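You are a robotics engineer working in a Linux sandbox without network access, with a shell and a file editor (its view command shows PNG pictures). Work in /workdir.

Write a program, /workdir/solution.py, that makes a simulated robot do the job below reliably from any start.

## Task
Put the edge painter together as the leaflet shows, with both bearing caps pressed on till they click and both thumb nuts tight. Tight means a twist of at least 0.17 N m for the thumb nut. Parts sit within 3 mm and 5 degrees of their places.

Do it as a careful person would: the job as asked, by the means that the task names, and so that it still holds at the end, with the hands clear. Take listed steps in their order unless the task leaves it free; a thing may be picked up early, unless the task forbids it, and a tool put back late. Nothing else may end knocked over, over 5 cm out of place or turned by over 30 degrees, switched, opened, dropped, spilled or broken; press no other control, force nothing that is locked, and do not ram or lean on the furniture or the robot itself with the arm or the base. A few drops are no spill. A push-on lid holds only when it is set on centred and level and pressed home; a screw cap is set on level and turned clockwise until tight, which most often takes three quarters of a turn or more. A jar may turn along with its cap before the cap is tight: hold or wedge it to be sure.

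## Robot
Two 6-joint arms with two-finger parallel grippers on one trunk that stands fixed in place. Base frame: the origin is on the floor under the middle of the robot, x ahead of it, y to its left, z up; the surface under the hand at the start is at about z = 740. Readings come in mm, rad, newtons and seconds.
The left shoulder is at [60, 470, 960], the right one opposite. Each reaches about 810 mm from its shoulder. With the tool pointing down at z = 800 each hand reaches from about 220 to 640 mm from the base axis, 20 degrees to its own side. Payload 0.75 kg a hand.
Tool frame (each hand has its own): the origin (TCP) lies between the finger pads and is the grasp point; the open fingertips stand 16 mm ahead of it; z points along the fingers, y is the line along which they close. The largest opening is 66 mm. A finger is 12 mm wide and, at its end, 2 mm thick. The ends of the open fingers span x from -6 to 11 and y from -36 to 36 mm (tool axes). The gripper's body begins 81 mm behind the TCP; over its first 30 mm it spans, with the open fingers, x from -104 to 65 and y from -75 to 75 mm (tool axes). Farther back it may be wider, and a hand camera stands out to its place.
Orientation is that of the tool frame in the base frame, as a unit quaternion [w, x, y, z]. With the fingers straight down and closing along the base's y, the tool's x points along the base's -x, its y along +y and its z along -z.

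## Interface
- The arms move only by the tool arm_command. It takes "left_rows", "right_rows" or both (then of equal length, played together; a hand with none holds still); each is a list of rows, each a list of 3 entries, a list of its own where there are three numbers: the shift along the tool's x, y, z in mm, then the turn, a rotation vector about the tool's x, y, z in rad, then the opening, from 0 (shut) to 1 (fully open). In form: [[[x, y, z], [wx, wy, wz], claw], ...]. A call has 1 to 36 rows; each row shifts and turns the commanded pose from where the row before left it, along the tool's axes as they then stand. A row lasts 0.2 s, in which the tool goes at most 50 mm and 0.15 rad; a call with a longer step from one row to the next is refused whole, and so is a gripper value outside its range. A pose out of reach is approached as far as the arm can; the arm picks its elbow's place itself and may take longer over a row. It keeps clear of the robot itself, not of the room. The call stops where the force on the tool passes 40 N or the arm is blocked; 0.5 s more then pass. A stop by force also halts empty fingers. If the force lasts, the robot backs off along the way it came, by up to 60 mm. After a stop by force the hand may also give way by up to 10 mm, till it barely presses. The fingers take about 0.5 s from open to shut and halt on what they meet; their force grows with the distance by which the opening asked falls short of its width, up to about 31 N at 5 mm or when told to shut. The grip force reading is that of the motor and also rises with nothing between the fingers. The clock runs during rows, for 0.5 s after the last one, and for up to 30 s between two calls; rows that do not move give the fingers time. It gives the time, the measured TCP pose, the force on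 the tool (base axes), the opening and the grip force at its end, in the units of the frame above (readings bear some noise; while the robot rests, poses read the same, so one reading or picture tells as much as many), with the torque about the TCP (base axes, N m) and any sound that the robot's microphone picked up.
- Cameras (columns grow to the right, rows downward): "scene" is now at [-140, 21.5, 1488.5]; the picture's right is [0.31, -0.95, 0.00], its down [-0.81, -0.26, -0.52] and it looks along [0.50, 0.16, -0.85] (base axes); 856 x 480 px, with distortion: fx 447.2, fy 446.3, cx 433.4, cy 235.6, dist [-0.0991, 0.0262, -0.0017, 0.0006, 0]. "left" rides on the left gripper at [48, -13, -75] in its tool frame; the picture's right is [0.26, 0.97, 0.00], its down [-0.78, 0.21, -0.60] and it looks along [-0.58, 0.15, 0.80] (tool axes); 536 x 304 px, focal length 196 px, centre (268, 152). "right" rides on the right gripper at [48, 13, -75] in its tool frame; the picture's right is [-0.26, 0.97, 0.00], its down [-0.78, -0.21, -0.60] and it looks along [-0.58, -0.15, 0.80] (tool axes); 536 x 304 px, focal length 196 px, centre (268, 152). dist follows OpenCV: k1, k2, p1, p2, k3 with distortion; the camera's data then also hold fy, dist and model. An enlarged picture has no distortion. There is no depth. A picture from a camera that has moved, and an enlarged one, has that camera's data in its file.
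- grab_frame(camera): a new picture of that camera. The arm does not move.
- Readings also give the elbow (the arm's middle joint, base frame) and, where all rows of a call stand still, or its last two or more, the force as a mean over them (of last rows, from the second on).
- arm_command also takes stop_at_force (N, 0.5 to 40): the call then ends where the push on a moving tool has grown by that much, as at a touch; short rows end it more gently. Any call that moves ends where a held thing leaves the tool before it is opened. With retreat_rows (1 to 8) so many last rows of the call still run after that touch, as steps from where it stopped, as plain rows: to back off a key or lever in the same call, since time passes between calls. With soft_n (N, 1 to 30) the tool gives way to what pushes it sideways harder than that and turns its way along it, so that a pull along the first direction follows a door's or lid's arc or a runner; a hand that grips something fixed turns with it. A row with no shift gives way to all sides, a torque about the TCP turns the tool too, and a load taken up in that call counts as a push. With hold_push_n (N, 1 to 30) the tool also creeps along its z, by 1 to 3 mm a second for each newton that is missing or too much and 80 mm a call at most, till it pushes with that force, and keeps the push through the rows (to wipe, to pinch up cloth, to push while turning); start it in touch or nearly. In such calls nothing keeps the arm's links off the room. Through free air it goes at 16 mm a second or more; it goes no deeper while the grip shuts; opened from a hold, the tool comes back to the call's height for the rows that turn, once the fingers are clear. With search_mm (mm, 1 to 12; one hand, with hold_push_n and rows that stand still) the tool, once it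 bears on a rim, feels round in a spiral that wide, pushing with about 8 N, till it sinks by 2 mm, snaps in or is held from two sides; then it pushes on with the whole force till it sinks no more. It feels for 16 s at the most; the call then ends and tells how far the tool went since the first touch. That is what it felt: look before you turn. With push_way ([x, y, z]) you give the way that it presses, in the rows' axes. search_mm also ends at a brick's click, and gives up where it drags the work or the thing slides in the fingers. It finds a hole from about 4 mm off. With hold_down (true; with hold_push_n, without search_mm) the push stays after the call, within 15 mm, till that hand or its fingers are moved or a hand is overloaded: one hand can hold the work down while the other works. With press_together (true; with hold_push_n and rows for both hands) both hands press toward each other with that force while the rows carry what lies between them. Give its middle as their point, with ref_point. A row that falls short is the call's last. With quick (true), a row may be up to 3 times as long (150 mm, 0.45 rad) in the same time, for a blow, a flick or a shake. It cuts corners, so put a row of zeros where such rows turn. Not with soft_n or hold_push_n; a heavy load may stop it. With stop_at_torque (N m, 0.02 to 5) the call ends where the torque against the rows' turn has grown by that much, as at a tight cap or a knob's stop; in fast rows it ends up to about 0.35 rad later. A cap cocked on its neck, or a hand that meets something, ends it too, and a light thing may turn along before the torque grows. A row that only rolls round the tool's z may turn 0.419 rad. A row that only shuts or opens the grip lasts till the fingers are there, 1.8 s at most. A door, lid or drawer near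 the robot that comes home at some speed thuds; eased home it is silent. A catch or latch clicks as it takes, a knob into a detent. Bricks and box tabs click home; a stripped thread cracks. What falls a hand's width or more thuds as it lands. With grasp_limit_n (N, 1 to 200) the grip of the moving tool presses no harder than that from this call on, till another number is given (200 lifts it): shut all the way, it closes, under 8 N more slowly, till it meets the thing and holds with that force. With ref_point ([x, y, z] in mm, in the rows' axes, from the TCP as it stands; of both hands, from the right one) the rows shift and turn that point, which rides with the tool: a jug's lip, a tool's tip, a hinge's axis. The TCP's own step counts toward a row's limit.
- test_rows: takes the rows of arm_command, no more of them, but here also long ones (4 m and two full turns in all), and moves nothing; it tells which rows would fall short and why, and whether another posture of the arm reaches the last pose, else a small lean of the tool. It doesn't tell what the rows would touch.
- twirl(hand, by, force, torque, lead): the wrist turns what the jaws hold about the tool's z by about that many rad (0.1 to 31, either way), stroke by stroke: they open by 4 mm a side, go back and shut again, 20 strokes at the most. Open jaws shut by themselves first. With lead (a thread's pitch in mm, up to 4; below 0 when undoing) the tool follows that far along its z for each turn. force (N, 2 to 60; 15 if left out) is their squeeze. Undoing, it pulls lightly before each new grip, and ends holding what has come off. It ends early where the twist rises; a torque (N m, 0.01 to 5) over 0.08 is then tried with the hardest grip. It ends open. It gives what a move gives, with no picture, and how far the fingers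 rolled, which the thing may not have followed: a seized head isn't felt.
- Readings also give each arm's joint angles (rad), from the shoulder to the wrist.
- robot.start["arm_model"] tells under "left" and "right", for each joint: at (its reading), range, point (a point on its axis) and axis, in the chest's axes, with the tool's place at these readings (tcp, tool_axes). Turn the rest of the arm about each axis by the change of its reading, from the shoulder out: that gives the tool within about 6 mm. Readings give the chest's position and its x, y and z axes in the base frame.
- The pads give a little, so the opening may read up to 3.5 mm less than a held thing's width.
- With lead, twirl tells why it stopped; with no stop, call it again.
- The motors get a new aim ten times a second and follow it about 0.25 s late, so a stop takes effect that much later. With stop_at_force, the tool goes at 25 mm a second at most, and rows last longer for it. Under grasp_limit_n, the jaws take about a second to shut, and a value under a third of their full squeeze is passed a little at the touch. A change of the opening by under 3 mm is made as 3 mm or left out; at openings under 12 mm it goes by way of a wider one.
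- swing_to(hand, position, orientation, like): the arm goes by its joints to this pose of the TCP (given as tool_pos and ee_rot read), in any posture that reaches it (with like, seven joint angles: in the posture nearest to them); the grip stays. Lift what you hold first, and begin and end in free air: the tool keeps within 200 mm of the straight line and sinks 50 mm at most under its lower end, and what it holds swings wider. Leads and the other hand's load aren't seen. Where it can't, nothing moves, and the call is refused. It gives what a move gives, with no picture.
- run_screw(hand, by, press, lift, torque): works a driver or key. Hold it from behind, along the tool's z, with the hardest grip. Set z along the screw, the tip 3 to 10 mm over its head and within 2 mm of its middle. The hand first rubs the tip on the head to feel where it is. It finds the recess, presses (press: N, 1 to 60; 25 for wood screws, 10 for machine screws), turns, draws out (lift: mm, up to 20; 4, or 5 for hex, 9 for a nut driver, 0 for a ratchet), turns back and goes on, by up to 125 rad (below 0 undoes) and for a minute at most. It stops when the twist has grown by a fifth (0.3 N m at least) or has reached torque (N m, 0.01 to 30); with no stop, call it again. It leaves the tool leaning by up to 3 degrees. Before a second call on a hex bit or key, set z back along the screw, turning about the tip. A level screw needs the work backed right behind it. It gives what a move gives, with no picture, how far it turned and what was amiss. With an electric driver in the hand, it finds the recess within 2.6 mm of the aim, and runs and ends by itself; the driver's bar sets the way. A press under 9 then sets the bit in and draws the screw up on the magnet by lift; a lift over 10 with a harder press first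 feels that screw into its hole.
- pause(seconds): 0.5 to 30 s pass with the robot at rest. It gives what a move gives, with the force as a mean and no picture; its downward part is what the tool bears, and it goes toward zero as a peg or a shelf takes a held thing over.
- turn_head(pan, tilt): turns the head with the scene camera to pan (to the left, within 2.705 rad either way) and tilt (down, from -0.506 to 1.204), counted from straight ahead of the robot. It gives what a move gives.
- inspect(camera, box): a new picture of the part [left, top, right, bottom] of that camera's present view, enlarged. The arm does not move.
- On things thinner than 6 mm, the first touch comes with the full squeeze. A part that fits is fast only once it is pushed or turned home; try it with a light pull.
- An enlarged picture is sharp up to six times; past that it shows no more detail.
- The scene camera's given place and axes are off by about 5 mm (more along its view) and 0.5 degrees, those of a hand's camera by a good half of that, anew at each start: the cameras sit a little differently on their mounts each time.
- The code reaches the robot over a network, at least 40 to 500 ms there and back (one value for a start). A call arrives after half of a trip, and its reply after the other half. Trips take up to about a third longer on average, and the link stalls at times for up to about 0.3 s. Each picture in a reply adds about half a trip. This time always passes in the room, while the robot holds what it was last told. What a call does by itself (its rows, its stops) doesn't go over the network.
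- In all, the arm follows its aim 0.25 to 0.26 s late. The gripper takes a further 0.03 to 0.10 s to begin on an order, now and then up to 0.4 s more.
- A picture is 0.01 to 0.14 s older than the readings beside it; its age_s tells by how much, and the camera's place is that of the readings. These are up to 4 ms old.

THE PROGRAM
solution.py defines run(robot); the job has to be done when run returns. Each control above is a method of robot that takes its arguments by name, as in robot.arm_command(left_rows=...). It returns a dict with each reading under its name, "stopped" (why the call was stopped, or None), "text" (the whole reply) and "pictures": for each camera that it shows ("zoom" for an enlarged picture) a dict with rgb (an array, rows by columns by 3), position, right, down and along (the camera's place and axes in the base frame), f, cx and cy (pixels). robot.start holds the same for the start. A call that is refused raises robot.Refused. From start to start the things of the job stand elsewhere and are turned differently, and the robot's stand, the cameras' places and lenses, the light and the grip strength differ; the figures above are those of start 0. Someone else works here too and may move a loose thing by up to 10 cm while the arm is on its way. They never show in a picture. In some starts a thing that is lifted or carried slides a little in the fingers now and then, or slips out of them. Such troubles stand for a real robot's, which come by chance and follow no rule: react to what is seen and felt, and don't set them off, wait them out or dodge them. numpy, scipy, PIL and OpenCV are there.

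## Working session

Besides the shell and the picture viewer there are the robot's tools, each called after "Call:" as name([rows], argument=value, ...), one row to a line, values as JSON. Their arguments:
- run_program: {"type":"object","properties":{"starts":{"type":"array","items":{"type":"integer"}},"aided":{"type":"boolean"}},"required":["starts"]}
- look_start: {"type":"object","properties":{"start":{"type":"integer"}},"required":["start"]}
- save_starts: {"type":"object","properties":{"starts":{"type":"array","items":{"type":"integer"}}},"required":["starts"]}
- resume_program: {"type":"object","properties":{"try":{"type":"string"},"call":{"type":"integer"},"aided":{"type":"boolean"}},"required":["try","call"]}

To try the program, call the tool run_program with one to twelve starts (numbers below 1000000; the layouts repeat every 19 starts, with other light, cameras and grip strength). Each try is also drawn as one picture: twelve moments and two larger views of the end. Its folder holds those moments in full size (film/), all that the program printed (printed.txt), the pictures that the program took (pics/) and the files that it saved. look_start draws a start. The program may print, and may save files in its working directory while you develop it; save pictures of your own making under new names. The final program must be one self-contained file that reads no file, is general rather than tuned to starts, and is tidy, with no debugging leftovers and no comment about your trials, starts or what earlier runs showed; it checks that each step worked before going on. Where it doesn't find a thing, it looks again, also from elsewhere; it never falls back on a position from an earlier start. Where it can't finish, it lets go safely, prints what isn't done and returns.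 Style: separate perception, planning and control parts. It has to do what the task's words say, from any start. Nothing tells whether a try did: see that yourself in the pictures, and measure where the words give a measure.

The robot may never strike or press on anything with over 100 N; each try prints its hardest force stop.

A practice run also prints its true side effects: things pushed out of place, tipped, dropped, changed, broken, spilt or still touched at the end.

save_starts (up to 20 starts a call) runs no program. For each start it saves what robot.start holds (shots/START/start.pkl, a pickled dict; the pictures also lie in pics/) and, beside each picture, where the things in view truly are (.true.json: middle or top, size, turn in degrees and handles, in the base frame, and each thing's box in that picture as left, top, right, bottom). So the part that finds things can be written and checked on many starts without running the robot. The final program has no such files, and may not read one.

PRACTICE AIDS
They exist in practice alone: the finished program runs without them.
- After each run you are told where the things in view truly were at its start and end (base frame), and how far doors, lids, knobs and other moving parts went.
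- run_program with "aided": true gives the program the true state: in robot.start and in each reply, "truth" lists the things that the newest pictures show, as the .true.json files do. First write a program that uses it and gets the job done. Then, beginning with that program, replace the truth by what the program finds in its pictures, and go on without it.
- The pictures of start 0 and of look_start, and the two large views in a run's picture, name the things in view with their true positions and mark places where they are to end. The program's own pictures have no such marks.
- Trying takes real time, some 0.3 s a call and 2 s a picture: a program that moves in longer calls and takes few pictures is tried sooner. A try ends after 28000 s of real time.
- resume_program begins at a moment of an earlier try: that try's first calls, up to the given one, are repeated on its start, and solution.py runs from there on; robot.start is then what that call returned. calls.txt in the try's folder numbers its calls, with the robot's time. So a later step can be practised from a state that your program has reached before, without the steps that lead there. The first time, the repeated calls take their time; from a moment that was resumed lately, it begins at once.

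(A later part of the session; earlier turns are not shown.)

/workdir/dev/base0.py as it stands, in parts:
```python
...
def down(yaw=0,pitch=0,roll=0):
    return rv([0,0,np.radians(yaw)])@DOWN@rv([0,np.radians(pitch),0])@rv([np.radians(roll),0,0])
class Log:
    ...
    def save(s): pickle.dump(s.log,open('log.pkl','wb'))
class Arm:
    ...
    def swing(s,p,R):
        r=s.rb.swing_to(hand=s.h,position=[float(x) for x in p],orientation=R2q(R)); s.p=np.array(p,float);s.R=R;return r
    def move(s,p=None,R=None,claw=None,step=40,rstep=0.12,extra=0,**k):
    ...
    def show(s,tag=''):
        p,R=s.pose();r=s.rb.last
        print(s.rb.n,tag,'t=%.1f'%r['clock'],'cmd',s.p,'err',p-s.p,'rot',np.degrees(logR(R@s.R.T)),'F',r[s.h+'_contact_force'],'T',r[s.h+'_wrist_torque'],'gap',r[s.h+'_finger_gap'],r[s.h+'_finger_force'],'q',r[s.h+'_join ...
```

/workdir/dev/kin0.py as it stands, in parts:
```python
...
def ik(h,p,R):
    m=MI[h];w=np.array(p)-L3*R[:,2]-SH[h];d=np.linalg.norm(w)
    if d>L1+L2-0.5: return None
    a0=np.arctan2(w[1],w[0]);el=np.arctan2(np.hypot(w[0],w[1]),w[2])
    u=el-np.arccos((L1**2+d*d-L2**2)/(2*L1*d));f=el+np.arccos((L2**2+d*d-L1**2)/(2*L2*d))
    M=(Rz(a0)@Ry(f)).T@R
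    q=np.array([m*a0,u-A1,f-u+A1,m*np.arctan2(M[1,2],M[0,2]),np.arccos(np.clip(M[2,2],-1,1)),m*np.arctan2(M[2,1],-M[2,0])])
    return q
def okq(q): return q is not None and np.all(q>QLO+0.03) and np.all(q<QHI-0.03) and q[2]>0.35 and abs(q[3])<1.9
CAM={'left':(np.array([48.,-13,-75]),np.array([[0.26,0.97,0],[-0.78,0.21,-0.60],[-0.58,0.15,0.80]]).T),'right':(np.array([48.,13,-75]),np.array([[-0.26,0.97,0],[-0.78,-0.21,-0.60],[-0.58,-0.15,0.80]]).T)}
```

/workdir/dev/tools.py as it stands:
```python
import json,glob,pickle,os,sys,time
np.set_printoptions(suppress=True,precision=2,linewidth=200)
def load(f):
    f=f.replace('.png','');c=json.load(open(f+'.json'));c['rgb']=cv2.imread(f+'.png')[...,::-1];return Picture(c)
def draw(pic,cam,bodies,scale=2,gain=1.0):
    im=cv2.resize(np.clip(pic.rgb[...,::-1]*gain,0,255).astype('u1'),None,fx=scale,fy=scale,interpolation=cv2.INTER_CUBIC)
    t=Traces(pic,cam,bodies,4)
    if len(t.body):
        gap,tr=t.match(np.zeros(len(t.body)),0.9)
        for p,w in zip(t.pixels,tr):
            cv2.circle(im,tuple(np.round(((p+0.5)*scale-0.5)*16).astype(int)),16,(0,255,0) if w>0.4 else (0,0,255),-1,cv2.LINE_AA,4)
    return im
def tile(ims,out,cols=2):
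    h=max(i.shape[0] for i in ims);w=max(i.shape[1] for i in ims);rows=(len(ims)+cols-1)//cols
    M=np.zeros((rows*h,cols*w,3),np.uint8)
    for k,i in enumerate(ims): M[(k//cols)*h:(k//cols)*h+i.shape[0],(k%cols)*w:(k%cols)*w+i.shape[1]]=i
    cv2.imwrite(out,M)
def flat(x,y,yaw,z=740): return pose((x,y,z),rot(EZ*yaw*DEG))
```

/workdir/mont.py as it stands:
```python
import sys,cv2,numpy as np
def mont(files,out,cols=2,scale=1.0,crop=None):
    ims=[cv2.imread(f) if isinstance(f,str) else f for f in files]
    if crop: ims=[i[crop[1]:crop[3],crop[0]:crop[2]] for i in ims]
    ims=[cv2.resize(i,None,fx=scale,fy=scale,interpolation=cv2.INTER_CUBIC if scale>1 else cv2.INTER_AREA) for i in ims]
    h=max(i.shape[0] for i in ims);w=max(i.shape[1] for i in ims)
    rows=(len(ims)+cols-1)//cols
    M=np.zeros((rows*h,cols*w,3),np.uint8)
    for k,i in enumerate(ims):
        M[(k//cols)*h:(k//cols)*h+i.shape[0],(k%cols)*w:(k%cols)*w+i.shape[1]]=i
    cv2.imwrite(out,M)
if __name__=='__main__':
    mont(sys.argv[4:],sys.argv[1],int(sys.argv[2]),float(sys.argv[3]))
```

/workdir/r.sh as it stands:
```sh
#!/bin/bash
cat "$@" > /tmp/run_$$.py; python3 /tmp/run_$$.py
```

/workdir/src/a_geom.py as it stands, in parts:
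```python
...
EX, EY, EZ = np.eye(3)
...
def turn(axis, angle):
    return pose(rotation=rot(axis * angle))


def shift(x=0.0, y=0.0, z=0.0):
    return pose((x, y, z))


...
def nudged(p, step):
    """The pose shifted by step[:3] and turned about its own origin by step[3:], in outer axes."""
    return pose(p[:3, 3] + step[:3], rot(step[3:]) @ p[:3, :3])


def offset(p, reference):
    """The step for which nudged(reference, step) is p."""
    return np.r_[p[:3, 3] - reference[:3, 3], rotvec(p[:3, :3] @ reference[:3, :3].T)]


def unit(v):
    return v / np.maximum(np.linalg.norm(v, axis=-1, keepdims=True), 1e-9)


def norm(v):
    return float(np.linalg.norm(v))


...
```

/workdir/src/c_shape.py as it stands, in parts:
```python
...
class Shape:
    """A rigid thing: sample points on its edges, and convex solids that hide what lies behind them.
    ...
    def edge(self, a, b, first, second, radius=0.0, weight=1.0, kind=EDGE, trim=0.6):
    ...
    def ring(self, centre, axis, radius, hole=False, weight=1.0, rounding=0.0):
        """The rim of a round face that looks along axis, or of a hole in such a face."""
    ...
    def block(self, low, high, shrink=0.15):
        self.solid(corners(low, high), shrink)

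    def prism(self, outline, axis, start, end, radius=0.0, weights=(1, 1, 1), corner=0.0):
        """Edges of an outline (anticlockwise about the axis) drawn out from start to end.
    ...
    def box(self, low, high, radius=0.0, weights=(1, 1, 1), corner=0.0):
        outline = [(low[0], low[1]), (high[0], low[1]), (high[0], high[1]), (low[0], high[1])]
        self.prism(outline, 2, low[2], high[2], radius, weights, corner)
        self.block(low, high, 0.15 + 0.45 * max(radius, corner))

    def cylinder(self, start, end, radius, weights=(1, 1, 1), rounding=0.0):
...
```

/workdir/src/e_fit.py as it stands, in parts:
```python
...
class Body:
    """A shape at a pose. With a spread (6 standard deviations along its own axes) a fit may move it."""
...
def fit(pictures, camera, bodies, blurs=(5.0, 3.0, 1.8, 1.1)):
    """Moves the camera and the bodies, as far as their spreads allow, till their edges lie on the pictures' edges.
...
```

View /workdir/v/a.png

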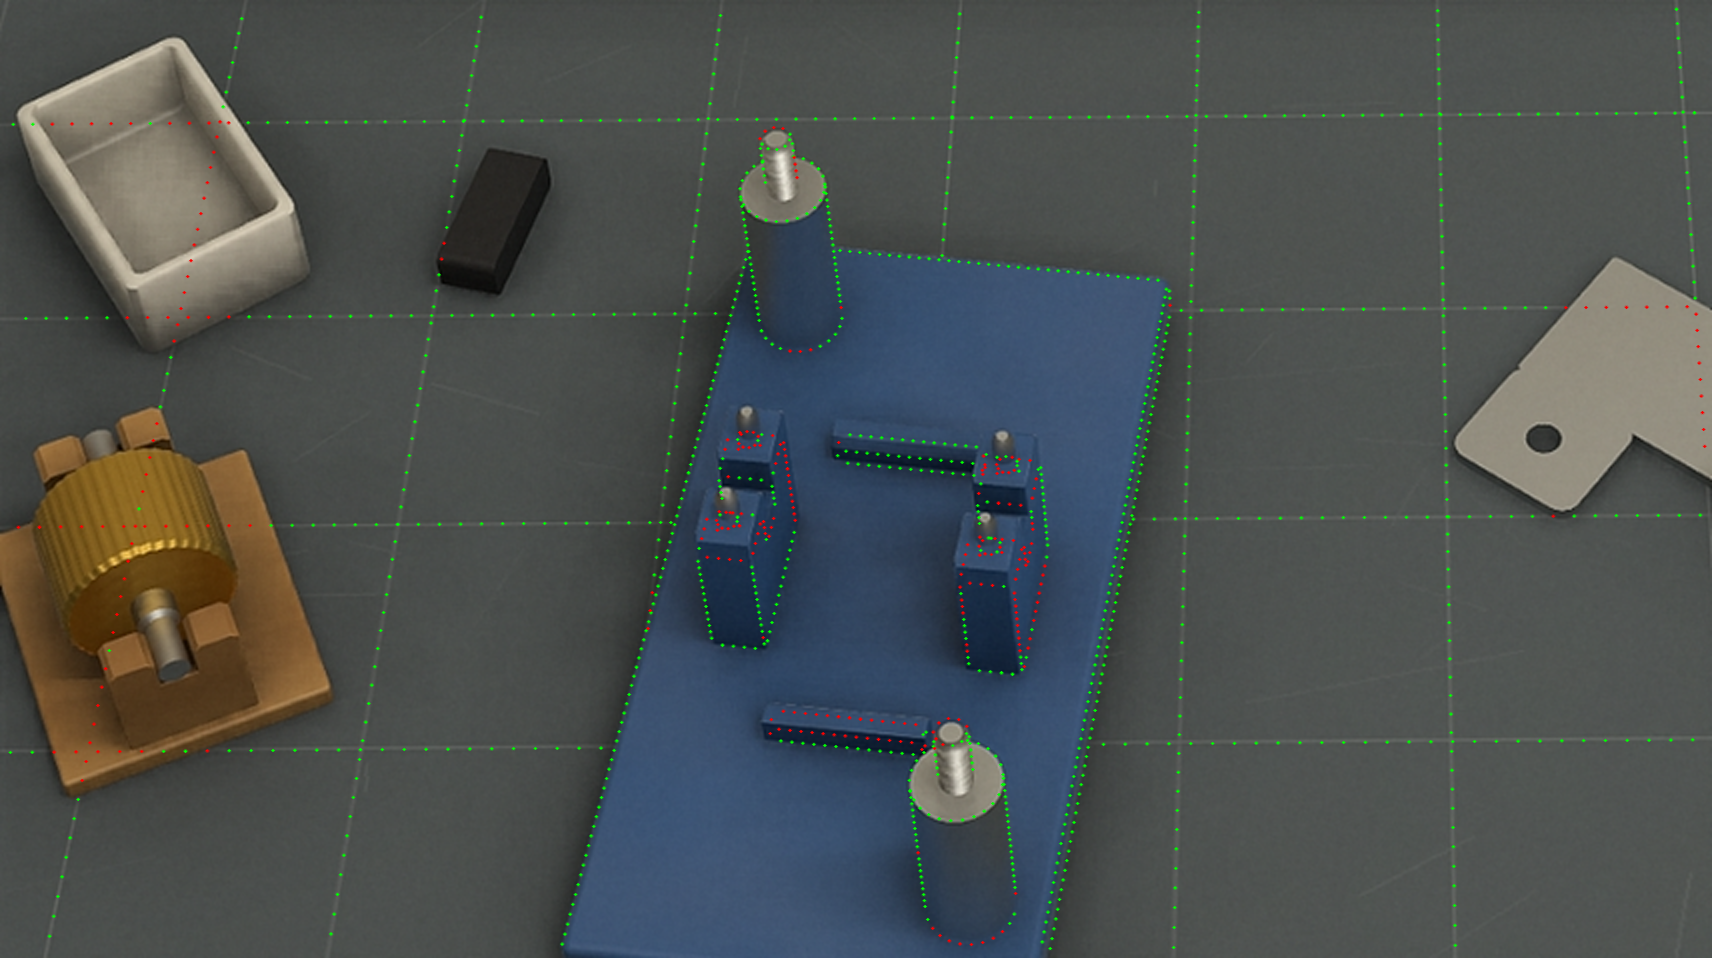

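```bash
cd /workdir; cat > dev/parts0.py <<'EOF'
def O(p): return type('P',(),p)
PAR={}
PAR['frame']=dict(L=80,W=42,H=10,pr=1.0,px=14,py0=19,py1=29,ph=42,sw=3.8,sz=31,pinx=9,piny=24,pinr=2,pinh=48,sx=62,sy=28,pilr=8,pilh=50,str=3,sth=64.5,r0=29,r1=33,rw=15,rh=15,r0b=29,r1b=33)
def frame_shape(p):
    p=O(p); s=Shape(2.0)
    s.box((-p.L,-p.W,0),(p.L,p.W,p.H),p.pr,(0.6,1,1))
    for k in (1,-1):
        y0,y1=sorted((k*p.py0,k*p.py1))
        s.prism([(p.H,-p.px),(p.ph,-p.px),(p.ph,-p.sw),(p.sz,-p.sw),(p.sz,p.sw),(p.ph,p.sw),(p.ph,p.px),(p.H,p.px)],1,y0,y1,0.3)
        s.block((-p.px,y0,0),(p.px,y1,p.sz),0.3)
        for j in (1,-1):
            x0,x1=sorted((j*p.sw,j*p.px)); s.block((x0,y0,0),(x1,y1,p.ph),0.3)
            s.cylinder((j*p.pinx,k*p.piny,p.ph),(j*p.pinx,k*p.piny,p.pinh),p.pinr,(0,0.5,0.3),1.0)
        s.cylinder((k*p.sx,k*p.sy,p.H),(k*p.sx,k*p.sy,p.pilh),p.pilr,(0.3,1,1.5))
        s.cylinder((k*p.sx,k*p.sy,p.pilh),(k*p.sx,k*p.sy,p.sth),p.str,(0,1,0.5),1.5)
        x0,x1=(p.r0,p.r1) if k>0 else (-p.r1b,-p.r0b)
        s.box((x0,-p.rw,p.H),(x1,p.rw,p.rh),0.3,(0.3,0.5,1))
    return s
PAR['mat']=dict(x0=-6,x1=372,y0=-10,y1=470,b=12,g=50)
def mat_shape(p):
    p=O(p);s=Shape(4.0)
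    for k in range(1,7): s.edge((p.g*k,5,0),(p.g*k,455,0),EZ,EZ,kind=Shape.LINE)
    for k in range(1,9): s.edge((10,p.g*k,0),(355,p.g*k,0),EZ,EZ,kind=Shape.LINE)
    s.prism([(p.x0,p.y0),(p.x1,p.y0),(p.x1,p.y1),(p.x0,p.y1)],2,-1,0,weights=(0,0,1))
    c=[(p.x0+p.b,p.y0+p.b,0),(p.x1-p.b,p.y0+p.b,0),(p.x1-p.b,p.y1-p.b,0),(p.x0+p.b,p.y1-p.b,0)]
    for k in range(4): s.edge(c[k],c[k-1],EZ,EZ,kind=Shape.LINE)
    return s
PAR['trough']=dict(L=28,W=18,H=22,r=1.0,c=3,l=25,w=15,ri=0.8,fl=3,rb=1.0)
def trough_shape(p):
    p=O(p);s=Shape(1.5)
    out=[(-p.L,-p.W),(p.L,-p.W),(p.L,p.W),(-p.L,p.W)]
    s.prism(out,2,0,p.H,p.r,(0,1,1),p.c);s.prism(out,2,0,p.H,p.rb,(1,0,0),p.c)
    s.prism([(-p.l,-p.w),(-p.l,p.w),(p.l,p.w),(p.l,-p.w)],2,0,p.H,p.ri,(0,0,1),1.5)
    for k in (1,-1):
        s.block((k*p.l,-16,0),(k*p.L,16,p.H),0.6);s.block((-26,k*p.w,0),(26,k*p.W,p.H),0.6)
    s.block((-26,-16,0),(26,16,p.fl),0.6)
    return s
PAR['wiper']=dict(L=8.5,W=14.5,H=22,s0=-2,s1=2,sh=8,r=0.2)
def wiper_shape(p):
    p=O(p);s=Shape(1.0)
    s.prism([(0,-p.L),(p.H,-p.L),(p.H,p.L),(0,p.L),(0,p.s1),(p.sh,p.s1),(p.sh,p.s0),(0,p.s0)],1,-p.W,p.W,p.r)
    s.block((-p.L,-p.W,p.sh),(p.L,p.W,p.H),0.25);s.block((-p.L,-p.W,0),(p.s0,p.W,p.H),0.25);s.block((p.s1,-p.W,0),(p.L,p.W,p.H),0.25)
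    return s
PAR['roller']=dict(R=15.8,W=12,cr=4,cy=18,ar=3,ay=28,rr=1.0)
def roller_shape(p):
    p=O(p);s=Shape(1.5)
    s.cylinder((0,-p.W,0),(0,p.W,0),p.R,rounding=p.rr)
    for k in (1,-1):
        s.cylinder((0,k*p.W,0),(0,k*p.cy,0),p.cr,(0.5,1,0.5),0.5)
        s.cylinder((0,k*p.cy,0),(0,k*p.ay,0),p.ar,(0,1,1),0.3)
    return s
PAR['cradle']=dict(L=25,W=30,H=5,px=12,py0=20,py1=28,ph=28,sw=4,sz=21)
def cradle_shape(p):
    p=O(p);s=Shape(1.5)
    s.box((-p.L,-p.W,0),(p.L,p.W,p.H),0.8,(0.6,1,1))
    for k in (1,-1):
        y0,y1=sorted((k*p.py0,k*p.py1))
        s.prism([(p.H,-p.px),(p.ph,-p.px),(p.ph,-p.sw),(p.sz,-p.sw),(p.sz,p.sw),(p.ph,p.sw),(p.ph,p.px),(p.H,p.px)],1,y0,y1,0.5)
        s.block((-p.px,y0,0),(p.px,y1,p.sz),0.4)
        for j in (1,-1):
            x0,x1=sorted((j*p.sw,j*p.px)); s.block((x0,y0,0),(x1,y1,p.ph),0.4)
    return s
PAR['cap']=dict(L=15,W=5,H=6,c=2,hx=9,hr=2.3)
def cap_shape(p):
    p=O(p);s=Shape(0.8)
    s.box((-p.L,-p.W,-p.H),(p.L,p.W,p.H),0.0,corner=p.c)
    for k in (1,-1): s.ring(np.array([k*p.hx,0,-p.H]),-EZ,p.hr,True,0.5)
    return s
PAR['nut']=dict(R=10.7,H=14,r=3.7,rr=0.6)
def nut_shape(p):
    p=O(p);s=Shape(0.8)
    s.cylinder((0,0,0),(0,0,p.H),p.R,rounding=p.rr)
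    s.ring(np.array([0,0,p.H]),EZ,p.r,True);s.ring(np.zeros(3),-EZ,p.r,True)
    return s
PAR['deck']=dict(L=76,W=16.5,T=3,e0=48,ey=40.5,hx=62,hy=28,hr=3.6,fx=30,f0=13.5,f1=16.5,fh=17,wx=14.5)
def deck_shape(p):
    p=O(p);s=Shape(2.0)
    for k in (1,-1):
        o=[(p.fx,-p.W),(p.L,-p.W),(p.L,p.ey),(p.e0,p.ey),(p.e0,p.W),(p.fx,p.W)]
        o=[(k*x,k*y) for x,y in o]
        for a,b in zip(o[:-1],o[1:]):
            n=unit(np.cross(np.r_[b,0]-np.r_[a,0],EZ))
            s.edge((*a,p.T),(*b,p.T),EZ,n,trim=3);s.edge((*a,0),(*b,0),-EZ,n,weight=0.3,trim=3)
        s.edge((k*p.wx,-13,p.T),(k*p.wx,13,p.T),EZ,-k*EX)
        s.block((k*p.wx,-p.W,0),(k*p.L,p.W,p.T));s.block((k*p.e0,0,0),(k*p.L,k*p.ey,p.T))
        s.ring(np.array([k*p.hx,k*p.hy,p.T]),EZ,p.hr,True,1.5)
        y0,y1=sorted((k*p.f0,k*p.f1));s.box((-p.fx,y0,0),(p.fx,y1,p.fh),0.4,(0.3,1,1))
    return s
MK=dict(frame=frame_shape,mat=mat_shape,trough=trough_shape,wiper=wiper_shape,roller=roller_shape,cradle=cradle_shape,cap=cap_shape,nut=nut_shape,deck=deck_shape)
import os,pickle
if os.path.exists('/workdir/dev/par.pkl'):
    for k,v in pickle.load(open('/workdir/dev/par.pkl','rb')).items(): PAR[k].update({a:b for a,b in v.items() if a in PAR[k]})
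SHP={k:MK[k](PAR[k]) for k in MK}
def world1():
    W=[('mat',shift(221,-110,740)),('frame',flat(400,95,173)),('trough',flat(498,245,34)),('roller',flat(402,231,-66,764)),('cradle',flat(402,231,-66)),('wiper',flat(227,136,-139)),('deck',flat(427,-96,54)),
     ('cap',flat(495,179,-14,745)@turn(EX,np.pi/2)),('cap',flat(413,336,-74,745)@turn(EX,np.pi/2)),('nut',flat(296,241,0)),('nut',flat(246,-114,0))]
    return W
EOF
cat > dev/t2.py <<'EOF'
P='runs/005_start1/pics/'
W=world1()
zs=sorted(glob.glob(P+'*zoom.png'))
out=[];ims=[]
for z in zs:
    n=int(os.path.basename(z)[:3]);f=glob.glob(P+'%03d_*.png'%(n-1))[0]
    full,zoom=load(f),load(z)
    best=None
    bodies=[Body(SHP[k],T) for k,T in W]
    rng=np.random.default_rng(0)
    for tr in range(6):
        cam=Body(None,full.camera,[10,10,10,.05,.05,.05])
        if tr: cam.pose=nudged(cam.pose,rng.normal(size=6)*[4,4,4,.02,.02,.02])
        fit([full],cam,bodies,(10,6,4,2.5,1.5,1))
        sc=sum(b.support*b.count for b in bodies)
        if best is None or sc>best[0]: best=sc,cam
    cam=best[1];fit([full,zoom],cam,bodies,(3,2,1.2))
    print(n,offset(cam.pose,cam.prior)*[1,1,1,57.3,57.3,57.3],[round(b.support,2) for b in bodies])
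    out.append((f,z,cam.pose));ims.append(draw(full,cam,bodies,1))
pickle.dump(out,open('dev/cams5.pkl','wb'))
tile(ims[::3],'v/a.png',3)
EOF
time ./r.sh src/a_geom.py src/c_shape.py src/e_fit.py dev/tools.py dev/parts0.py dev/t2.py
```

```text
7 [ 0.74 -0.18  6.54  3.83 -1.27 -1.76] [np.float64(0.34), np.float64(0.73), np.float64(0.0), np.float64(0.81), np.float64(0.77), np.float64(0.81), np.float64(0.74), np.float64(0.0), np.float64(0.0), np.float64(0.11), np.float64(0.08)]
13 [ 1.15 -2.09  5.35  3.15 -0.74 -2.02] [np.float64(0.39), np.float64(0.54), np.float64(0.7), np.float64(0.0), np.float64(0.0), np.float64(0.69), np.float64(0.79), np.float64(0.62), np.float64(0.0), np.float64(0.0), np.float64(0.12)]
18 [ 6.76 -4.4   2.62  3.31 -0.58 -1.42] [np.float64(0.41), np.float64(0.66), np.float64(0.45), np.float64(0.53), np.float64(0.43), np.float64(0.0), np.float64(0.77), np.float64(0.63), np.float64(0.46), np.float64(0.42), np.float64(0.0)]
24 [ 3.28 -1.88  0.81  3.96 -1.86 -1.72] [np.float64(0.36), np.float64(0.65), np.float64(0.29), np.float64(0.77), np.float64(0.82), np.float64(0.33), np.float64(0.0), np.float64(0.15), np.float64(0.81), np.float64(0.82), np.float64(0.0)]
30 [-0.09 -3.37  8.35  2.97 -1.87 -1.91] [np.float64(0.37), np.float64(0.73), np.float64(0.7), np.float64(0.71), np.float64(0.5), np.float64(0.64), np.float64(0.61), np.float64(0.78), np.float64(0.54), np.float64(0.45), np.float64(0.2)]
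36 [ 4.05 -2.14 -0.35  2.76 -2.41 -1.85] [np.float64(0.34), np.float64(0.66), np.float64(0.32), np.float64(0.76), np.float64(0.75), np.float64(0.12), np.float64(0.0), np.float64(0.16), np.float64(0.62), np.float64(0.71), np.float64(0.0)]
42 [ 6.59 -2.39  3.29  3.03  0.62 -1.93] [np.float64(0.49), np.float64(0.0), np.float64(0.82), np.float64(0.69), np.float64(0.76), np.float64(0.0), np.float64(0.0), np.float64(0.0), np.float64(0.64), np.float64(0.0), np.float64(0.0)]
48 [ 0.71 -4.58  2.92  4.82 -0.01 -2.5 ] [np.float64(0.4), np.float64(0.6), np.float64(0.61), np.float64(0.43), np.float64(0.37), np.float64(0.57), np.float64(0.0), np.float64(0.67), np.float64(0.53), np.float64(0.27), np.float64(0.0)]
54 [ 1.18 -2.4   8.    3.64  0.34 -2.5 ] [np.float64(0.28), np.float64(0.71), np.float64(0.82), np.float64(0.67), np.float64(0.52), np.float64(0.57), np.float64(0.77), np.float64(0.79), np.float64(0.82), np.float64(0.25), np.float64(0.0)]
60 [ 4.48 -3.75  7.67  3.04  1.08 -2.62] [np.float64(0.28), np.float64(0.35), np.float64(0.81), np.float64(0.0), np.float64(0.77), np.float64(0.0), np.float64(0.11), np.float64(0.41), np.float64(0.0), np.float64(0.0), np.float64(0.0)]
66 [-0.07 -3.62  7.2   3.25  0.1  -2.71] [np.float64(0.45), np.float64(0.33), np.float64(0.29), np.float64(0.39), np.float64(0.34), np.float64(0.0), np.float64(0.25), np.float64(0.7), np.float64(0.47), np.float64(0.0), np.float64(0.0)]Traceback (most recent call last):
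  File "/tmp/run_1309.py", line 480, in <module>
    n=int(os.path.basename(z)[:3]);f=glob.glob(P+'%03d_*.png'%(n-1))[0]
                                     ~~~~~~~~~~~~~~~~~~~~~~~~~~~~~~~^^^
IndexError: list index out of range

real	0m16.321s
user	0m28.317s
sys	0m0.176s
```

View /workdir/v/a.png

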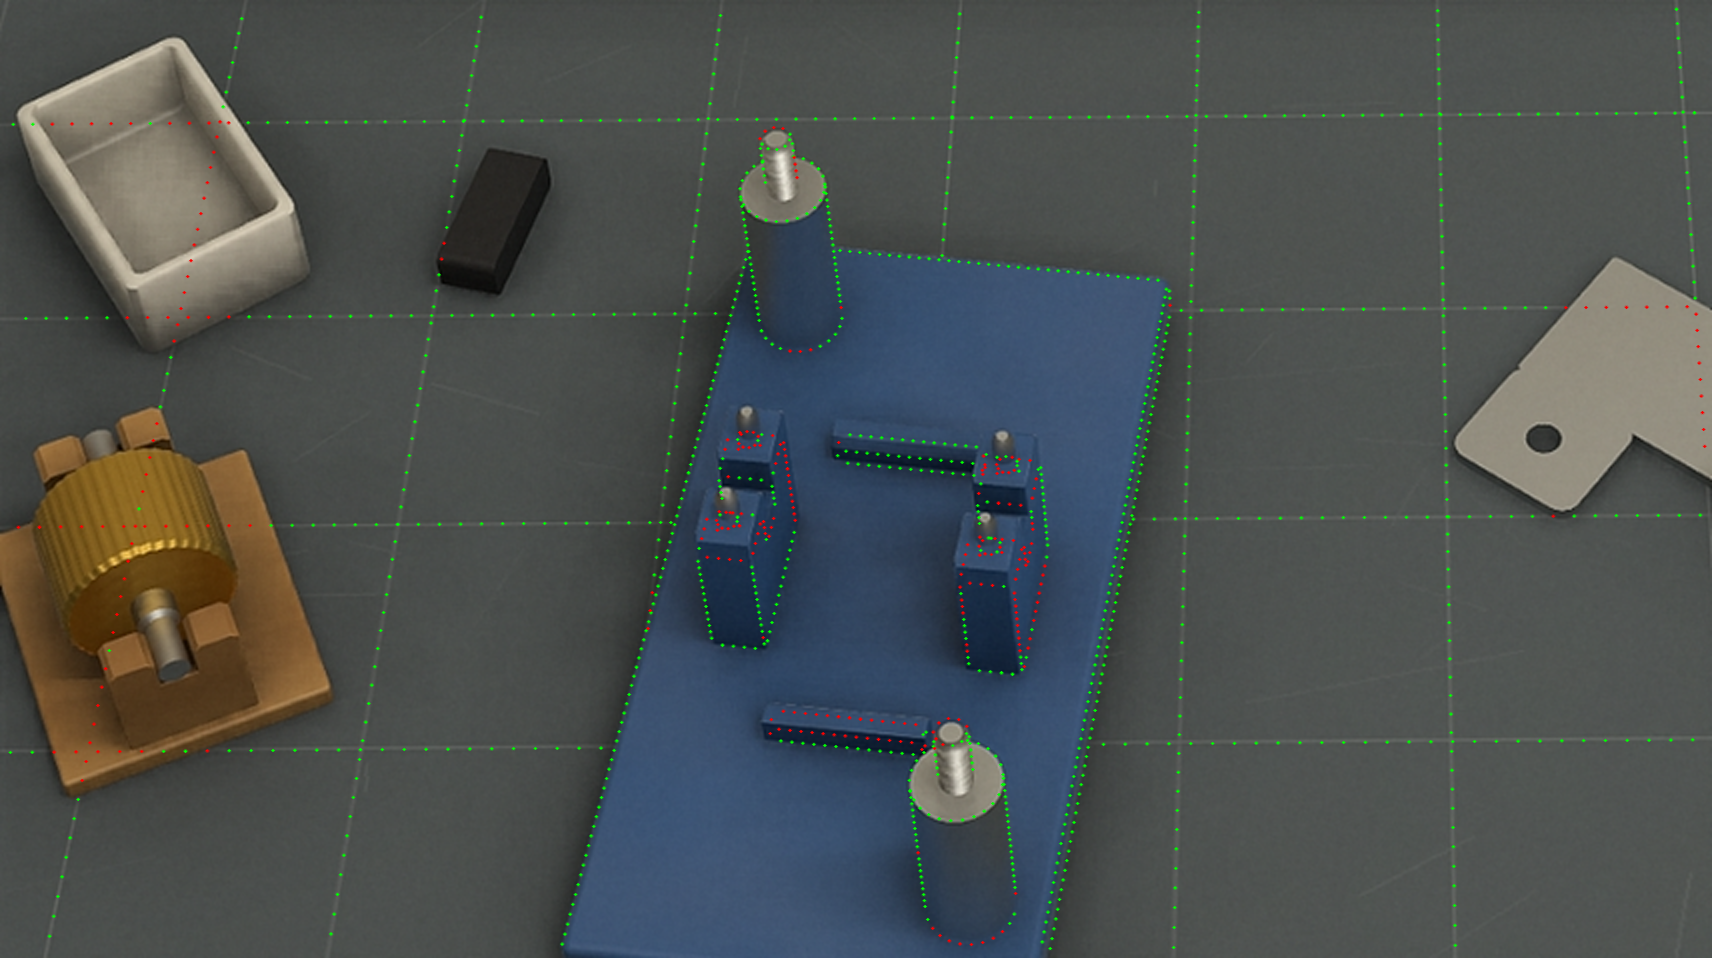

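```bash
cd /workdir; sed -i "s/r=s.rb.swing_to(hand=s.h,position=\[float(x) for x in p\],orientation=R2q(R))/q=ik(s.h,np.array(p,float),R);r=s.rb.swing_to(hand=s.h,position=[float(x) for x in p],orientation=R2q(R),like=[float(x) for x in np.insert(q,2,0)])/" dev/base0.py
cat > dev/e3.py <<'EOF'
def run(robot):
    rb=Log(robot)
    try: main(rb)
    finally: rb.save()
def proj(pic,P):
    d=np.array(P)-pic['position'];return pic['cx']+pic['f']*d@pic['right']/(d@pic['along']),pic['cy']+pic['f']*d@pic['down']/(d@pic['along'])
def zoom(rb,h,pic,P,half):
    u,v=proj(pic,P);v=max(v,half*0.567)
    return rb.inspect(camera=h,box=[int(u-half),int(v-half*0.567),int(u+half),int(v+half*0.567)])
def main(rb):
    A={'left':Arm(rb,'left'),'right':Arm(rb,'right')};L=A['left'];Rr=A['right']
    Rr.swing([350,-380,1050],down())
    L.swing([470,130,960],down(0,-35))
    for c in (1,0.6,0.3,0):
        L.move(claw=c,extra=4);L.show()
        rb.grab_frame(camera='left');rb.inspect(camera='left',box=[188,70,368,172])
    L.move(claw=0.5,extra=4)
    rb.turn_head(pan=0.2,tilt=0.8)
    for yaw in (0,90,-90,180):
        L.swing([400,130,960],down(yaw-10,0));L.move(extra=2);L.show()
        pic=rb.grab_frame(camera='scene')['pictures']['scene']
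        zoom(rb,'scene',pic,[400,130,1040],130)
        zoom(rb,'scene',pic,[400,130,980],70)
    L.swing([350,300,950],down());L.move(claw=1)
    T=rb.start['truth']
    def view(h,P,D,half,yaw,pitch,ray):
        a=A[h];c,Rc=CAM[h];P=np.array(P,float);R=down(yaw,pitch);ray=np.array(ray)/np.linalg.norm(ray)
        p=P-R@(c+D*ray);q=ik(h,p,R)
        low=min((p+R@np.array([x,y,-81]))[2] for x in (-104,65) for y in (-75,75))
        print(p,q,low)
        if not okq(q) or low<815 or p[2]<800: print('skip');return
        a.swing(a.p*[1,1,0]+[0,0,930],a.R);a.swing(p*[1,1,0]+[0,0,930],R);a.move(p,step=20,extra=2);a.show()
        pic=rb.grab_frame(camera=h)['pictures'][h];zoom(rb,h,pic,P,half)
    ray=[-0.5,0.14,0.85]
    for yaw in (-139+90,-139-90): view('left',[227,136,751],190,50,yaw,20,ray)
    for yaw in (-74+90,-74-90): view('left',[413,336,745],190,50,yaw,20,ray)
    for yaw in (0,180): view('left',[296,241,747],190,50,yaw,20,ray)
    for yaw in (173+90,173-90,173-180): view('left',[400,95,775],230,110,yaw,20,ray)
    for yaw in (24,204,-66): view('left',[402,231,764],200,60,yaw,20,ray)
    for yaw in (34,124): view('left',[498,245,751],200,60,yaw,20,ray)
EOF
cat dev/base0.py dev/kin0.py dev/e3.py > solution.py
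```

```text
(no output)
```

Call:
run_program(starts=[1], aided=true)

```text
start 1: the program ran to its end; ended at 107 s after 108 calls; force stops 0; side effects: none; picture: runs/006_start1/film.png
truly, at the start (base frame, mm): edge painter frame middle [400.0, 95.0, 772.0], turned 173.0 degrees; paint trough middle [498.0, 245.0, 751.0], turned 34.0 degrees; paint roller middle [402.0, 231.0, 764.0], turned -66.0 degrees; paint wiper middle [227.0, 136.0, 751.0], turned -139.0 degrees; guide deck middle [427.0, -96.0, 748.0], turned 54.0 degrees; bearing cap middle [495.0, 179.0, 745.0], turned -14.0 degrees; bearing cap middle [413.0, 336.0, 745.0], turned -74.0 degrees; thumb nut middle [296.0, 241.0, 747.0], turned -138.0 degrees; thumb nut middle [246.0, -114.0, 747.0], turned 77.0 degrees; roller cradle middle [402.0, 231.0, 754.0], turned -66.0 degrees; oval turn lock middle [395.0, 445.0, 749.0], turned -90.0 degrees; name card frame middle [480.0, 450.0, 744.0], turned -90.0 degrees; case lid middle [390.0, -300.0, 767.0], turned 0.0 degrees; knurled handle nut middle [320.0, 460.0, 748.0], turned -90.0 degrees; edge painter leaflet middle [666.0, 52.0, 873.0], turned -89.0 degrees; knurled handle nut middle [265.0, 460.0, 748.0], turned -90.0 degrees
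truly, at the end (base frame, mm): edge painter frame middle [400.0, 95.0, 772.0], turned 173.0 degrees; paint trough middle [498.0, 245.0, 751.0], turned 34.0 degrees; paint roller middle [402.0, 231.0, 764.0], turned -66.0 degrees; paint wiper middle [227.0, 136.0, 751.0], turned -139.0 degrees; guide deck middle [427.0, -96.0, 748.0], turned 54.0 degrees; bearing cap middle [495.0, 179.0, 745.0], turned -14.0 degrees; bearing cap middle [413.0, 336.0, 745.0], turned -74.0 degrees; thumb nut middle [296.0, 241.0, 747.0], turned -138.0 degrees; thumb nut middle [246.0, -114.0, 747.0], turned 77.0 degrees; roller cradle middle [402.0, 231.0, 754.0], turned -66.0 degrees; edge painter leaflet middle [666.0, 52.0, 873.0], turned -89.0 degrees; name card frame middle [480.0, 450.0, 744.0], turned -90.0 degrees; oval turn lock middle [395.0, 445.0, 749.0], turned -90.0 degrees; case lid middle [390.0, -300.0, 767.0], turned 0.0 degrees; knurled handle nut middle [320.0, 460.0, 748.0], turned -90.0 degrees; ring tab middle [497.0, 539.0, 758.0], turned 0.0 degrees
 F [1.1, -1.3, 1.0] T [0.07, 0.08, -0.01] gap 66.0 0.0 q [0.696, 0.312, 0.0, 1.955, 0.239, 1.161, 0.571] 
[310.72 254.71 845.09] [ 0.87  0.07  2.34 -0.51  0.57 -1.86] 885.6355030663351
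66  t=69.0 cmd [310.72 254.71 845.09] err [-0.32 -0.11 -1.49] rot [0.21 0.08 0.15] F [1.4, -1.3, 2.4] T [0.09, 0.02, 0.05] gap 66.0 0.0 q [0.869, 0.077, 0.0, 2.334, -0.515, 0.565, -1.855] 
[383.49 119.1  912.03] [ 0.93  0.66  1.12 -0.24  1.62 -0.75] 952.5795891983606
71  t=73.5 cmd [383.49 119.1  912.03] err [ 0.71  1.6  -3.73] rot [0.49 0.13 0.03] F [0.8, 0.2, 1.4] T [0.03, 0.07, 0.02] gap 66.0 0.1 q [0.925, 0.663, 0.0, 1.122, -0.244, 1.62, -0.749] 
[416.51  70.9  912.03] [0.74 0.54 1.32 0.32 1.09 2.06] 952.5795891983606
76  t=78.7 cmd [416.51  70.9  912.03] err [ -0.81   1.2  -13.53] rot [ 1.13  0.83 -0.08] F [1.9, -2.9, 1.2] T [0.07, 0.02, -0.03] gap 66.0 0.0 q [0.738, 0.567, 0.0, 1.321, 0.316, 1.093, 2.065] 
[375.9   78.49 912.03] [0.81 0.79 0.87 0.22 1.75 0.69] 952.5795891983606
81  t=82.8 cmd [375.9   78.49 912.03] err [ 1.    1.11 -2.03] rot [0.26 0.4  0.44] F [2.0, -1.6, 1.4] T [0.03, 0.06, -0.03] gap 66.0 0.1 q [0.801, 0.801, 0.0, 0.867, 0.225, 1.752, 0.696] 
[393.06 210.48 871.83] [0.53 0.48 1.57 0.29 1.31 0.84] 912.3715245993415
86  t=87.2 cmd [393.06 210.48 871.83] err [-0.46  2.42 -0.73] rot [ 0.37  0.33 -0.28] F [0.7, -0.6, 1.1] T [0.04, 0.05, -0.01] gap 66.0 0.0 q [0.529, 0.485, 0.0, 1.567, 0.286, 1.318, 0.84] 
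[410.94 251.52 871.83] [ 0.71  0.26  1.93 -0.43  0.84 -1.75] 912.3715245993415
91  t=92.8 cmd [410.94 251.52 871.83] err [-0.74  0.08 -0.53] rot [0.12 0.35 0.19] F [0.5, -0.5, 1.6] T [0.03, 0.08, 0.06] gap 66.0 0.2 q [0.707, 0.265, 0.0, 1.927, -0.422, 0.848, -1.747] 
[381.48 239.94 871.83] [ 0.7   0.47  1.58 -0.15  1.4  -0.41] 912.3715245993415
96  t=97.4 cmd [381.48 239.94 871.83] err [-1.98 -0.24  1.17] rot [ 0.36  0.24 -0.01] F [0.9, -0.1, 1.6] T [0.05, 0.05, -0.02] gap 66.0 0.0 q [0.7, 0.475, 0.0, 1.58, -0.152, 1.414, -0.403] 
[492.76 223.24 858.83] [0.4  0.74 1.15 0.29 1.45 0.93] 899.3715245993415
101  t=102.2 cmd [492.76 223.24 858.83] err [-0.76  1.26 -4.63] rot [ 0.4   0.46 -0.22] F [0.8, -1.0, 1.5] T [0.08, 0.06, -0.06] gap 66.0 0.0 q [0.401, 0.756, 0.0, 1.143, 0.291, 1.457, 0.929] 
[519.76 239.76 858.83] [0.39 0.49 1.59 0.27 0.78 2.39] 899.3715245993415
106  t=107.1 cmd [519.76 239.76 858.83] err [-1.06 -0.56 -1.53] rot [ 0.15  0.33 -0.23] F [0.6, -0.4, 1.8] T [0.03, 0.08, -0.03] gap 66.0 0.0 q [0.393, 0.499, 0.0, 1.593, 0.272, 0.778, 2.384]
```

```bash
cd /workdir; P=runs/006_start1/pics; ls $P/*.png | xargs -n1 basename | tr '\n' ' '; python3 mont.py v/a.png 4 0.9 $(ls $P/*.png | tail -n +4 | head -8); python3 mont.py v/b.png 2 1 $(ls $P/*zoom.png | tail -n +5 | head -8);  python3 mont.py v/c.png 3 1.1 $(ls $P/*zoom.png | tail -n +13)
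```

```text
000_left.png 000_right.png 000_scene.png 005_left.png 006_zoom.png 008_left.png 009_zoom.png 011_left.png 012_zoom.png 015_left.png 016_zoom.png 022_scene.png 023_zoom.png 024_zoom.png 027_scene.png 028_zoom.png 029_zoom.png 032_scene.png 033_zoom.png 034_zoom.png 037_scene.png 038_zoom.png 039_zoom.png 046_left.png 047_zoom.png 052_left.png 053_zoom.png 058_left.png 059_zoom.png 064_left.png 065_zoom.png 070_left.png 071_zoom.png 076_left.png 077_zoom.png 082_left.png 083_zoom.png 088_left.png 089_zoom.png 094_left.png 095_zoom.png 099_left.png 100_zoom.png 105_left.png 106_zoom.png 111_left.png 112_zoom.png 117_left.png 118_zoom.png 123_left.png 124_zoom.png 
```

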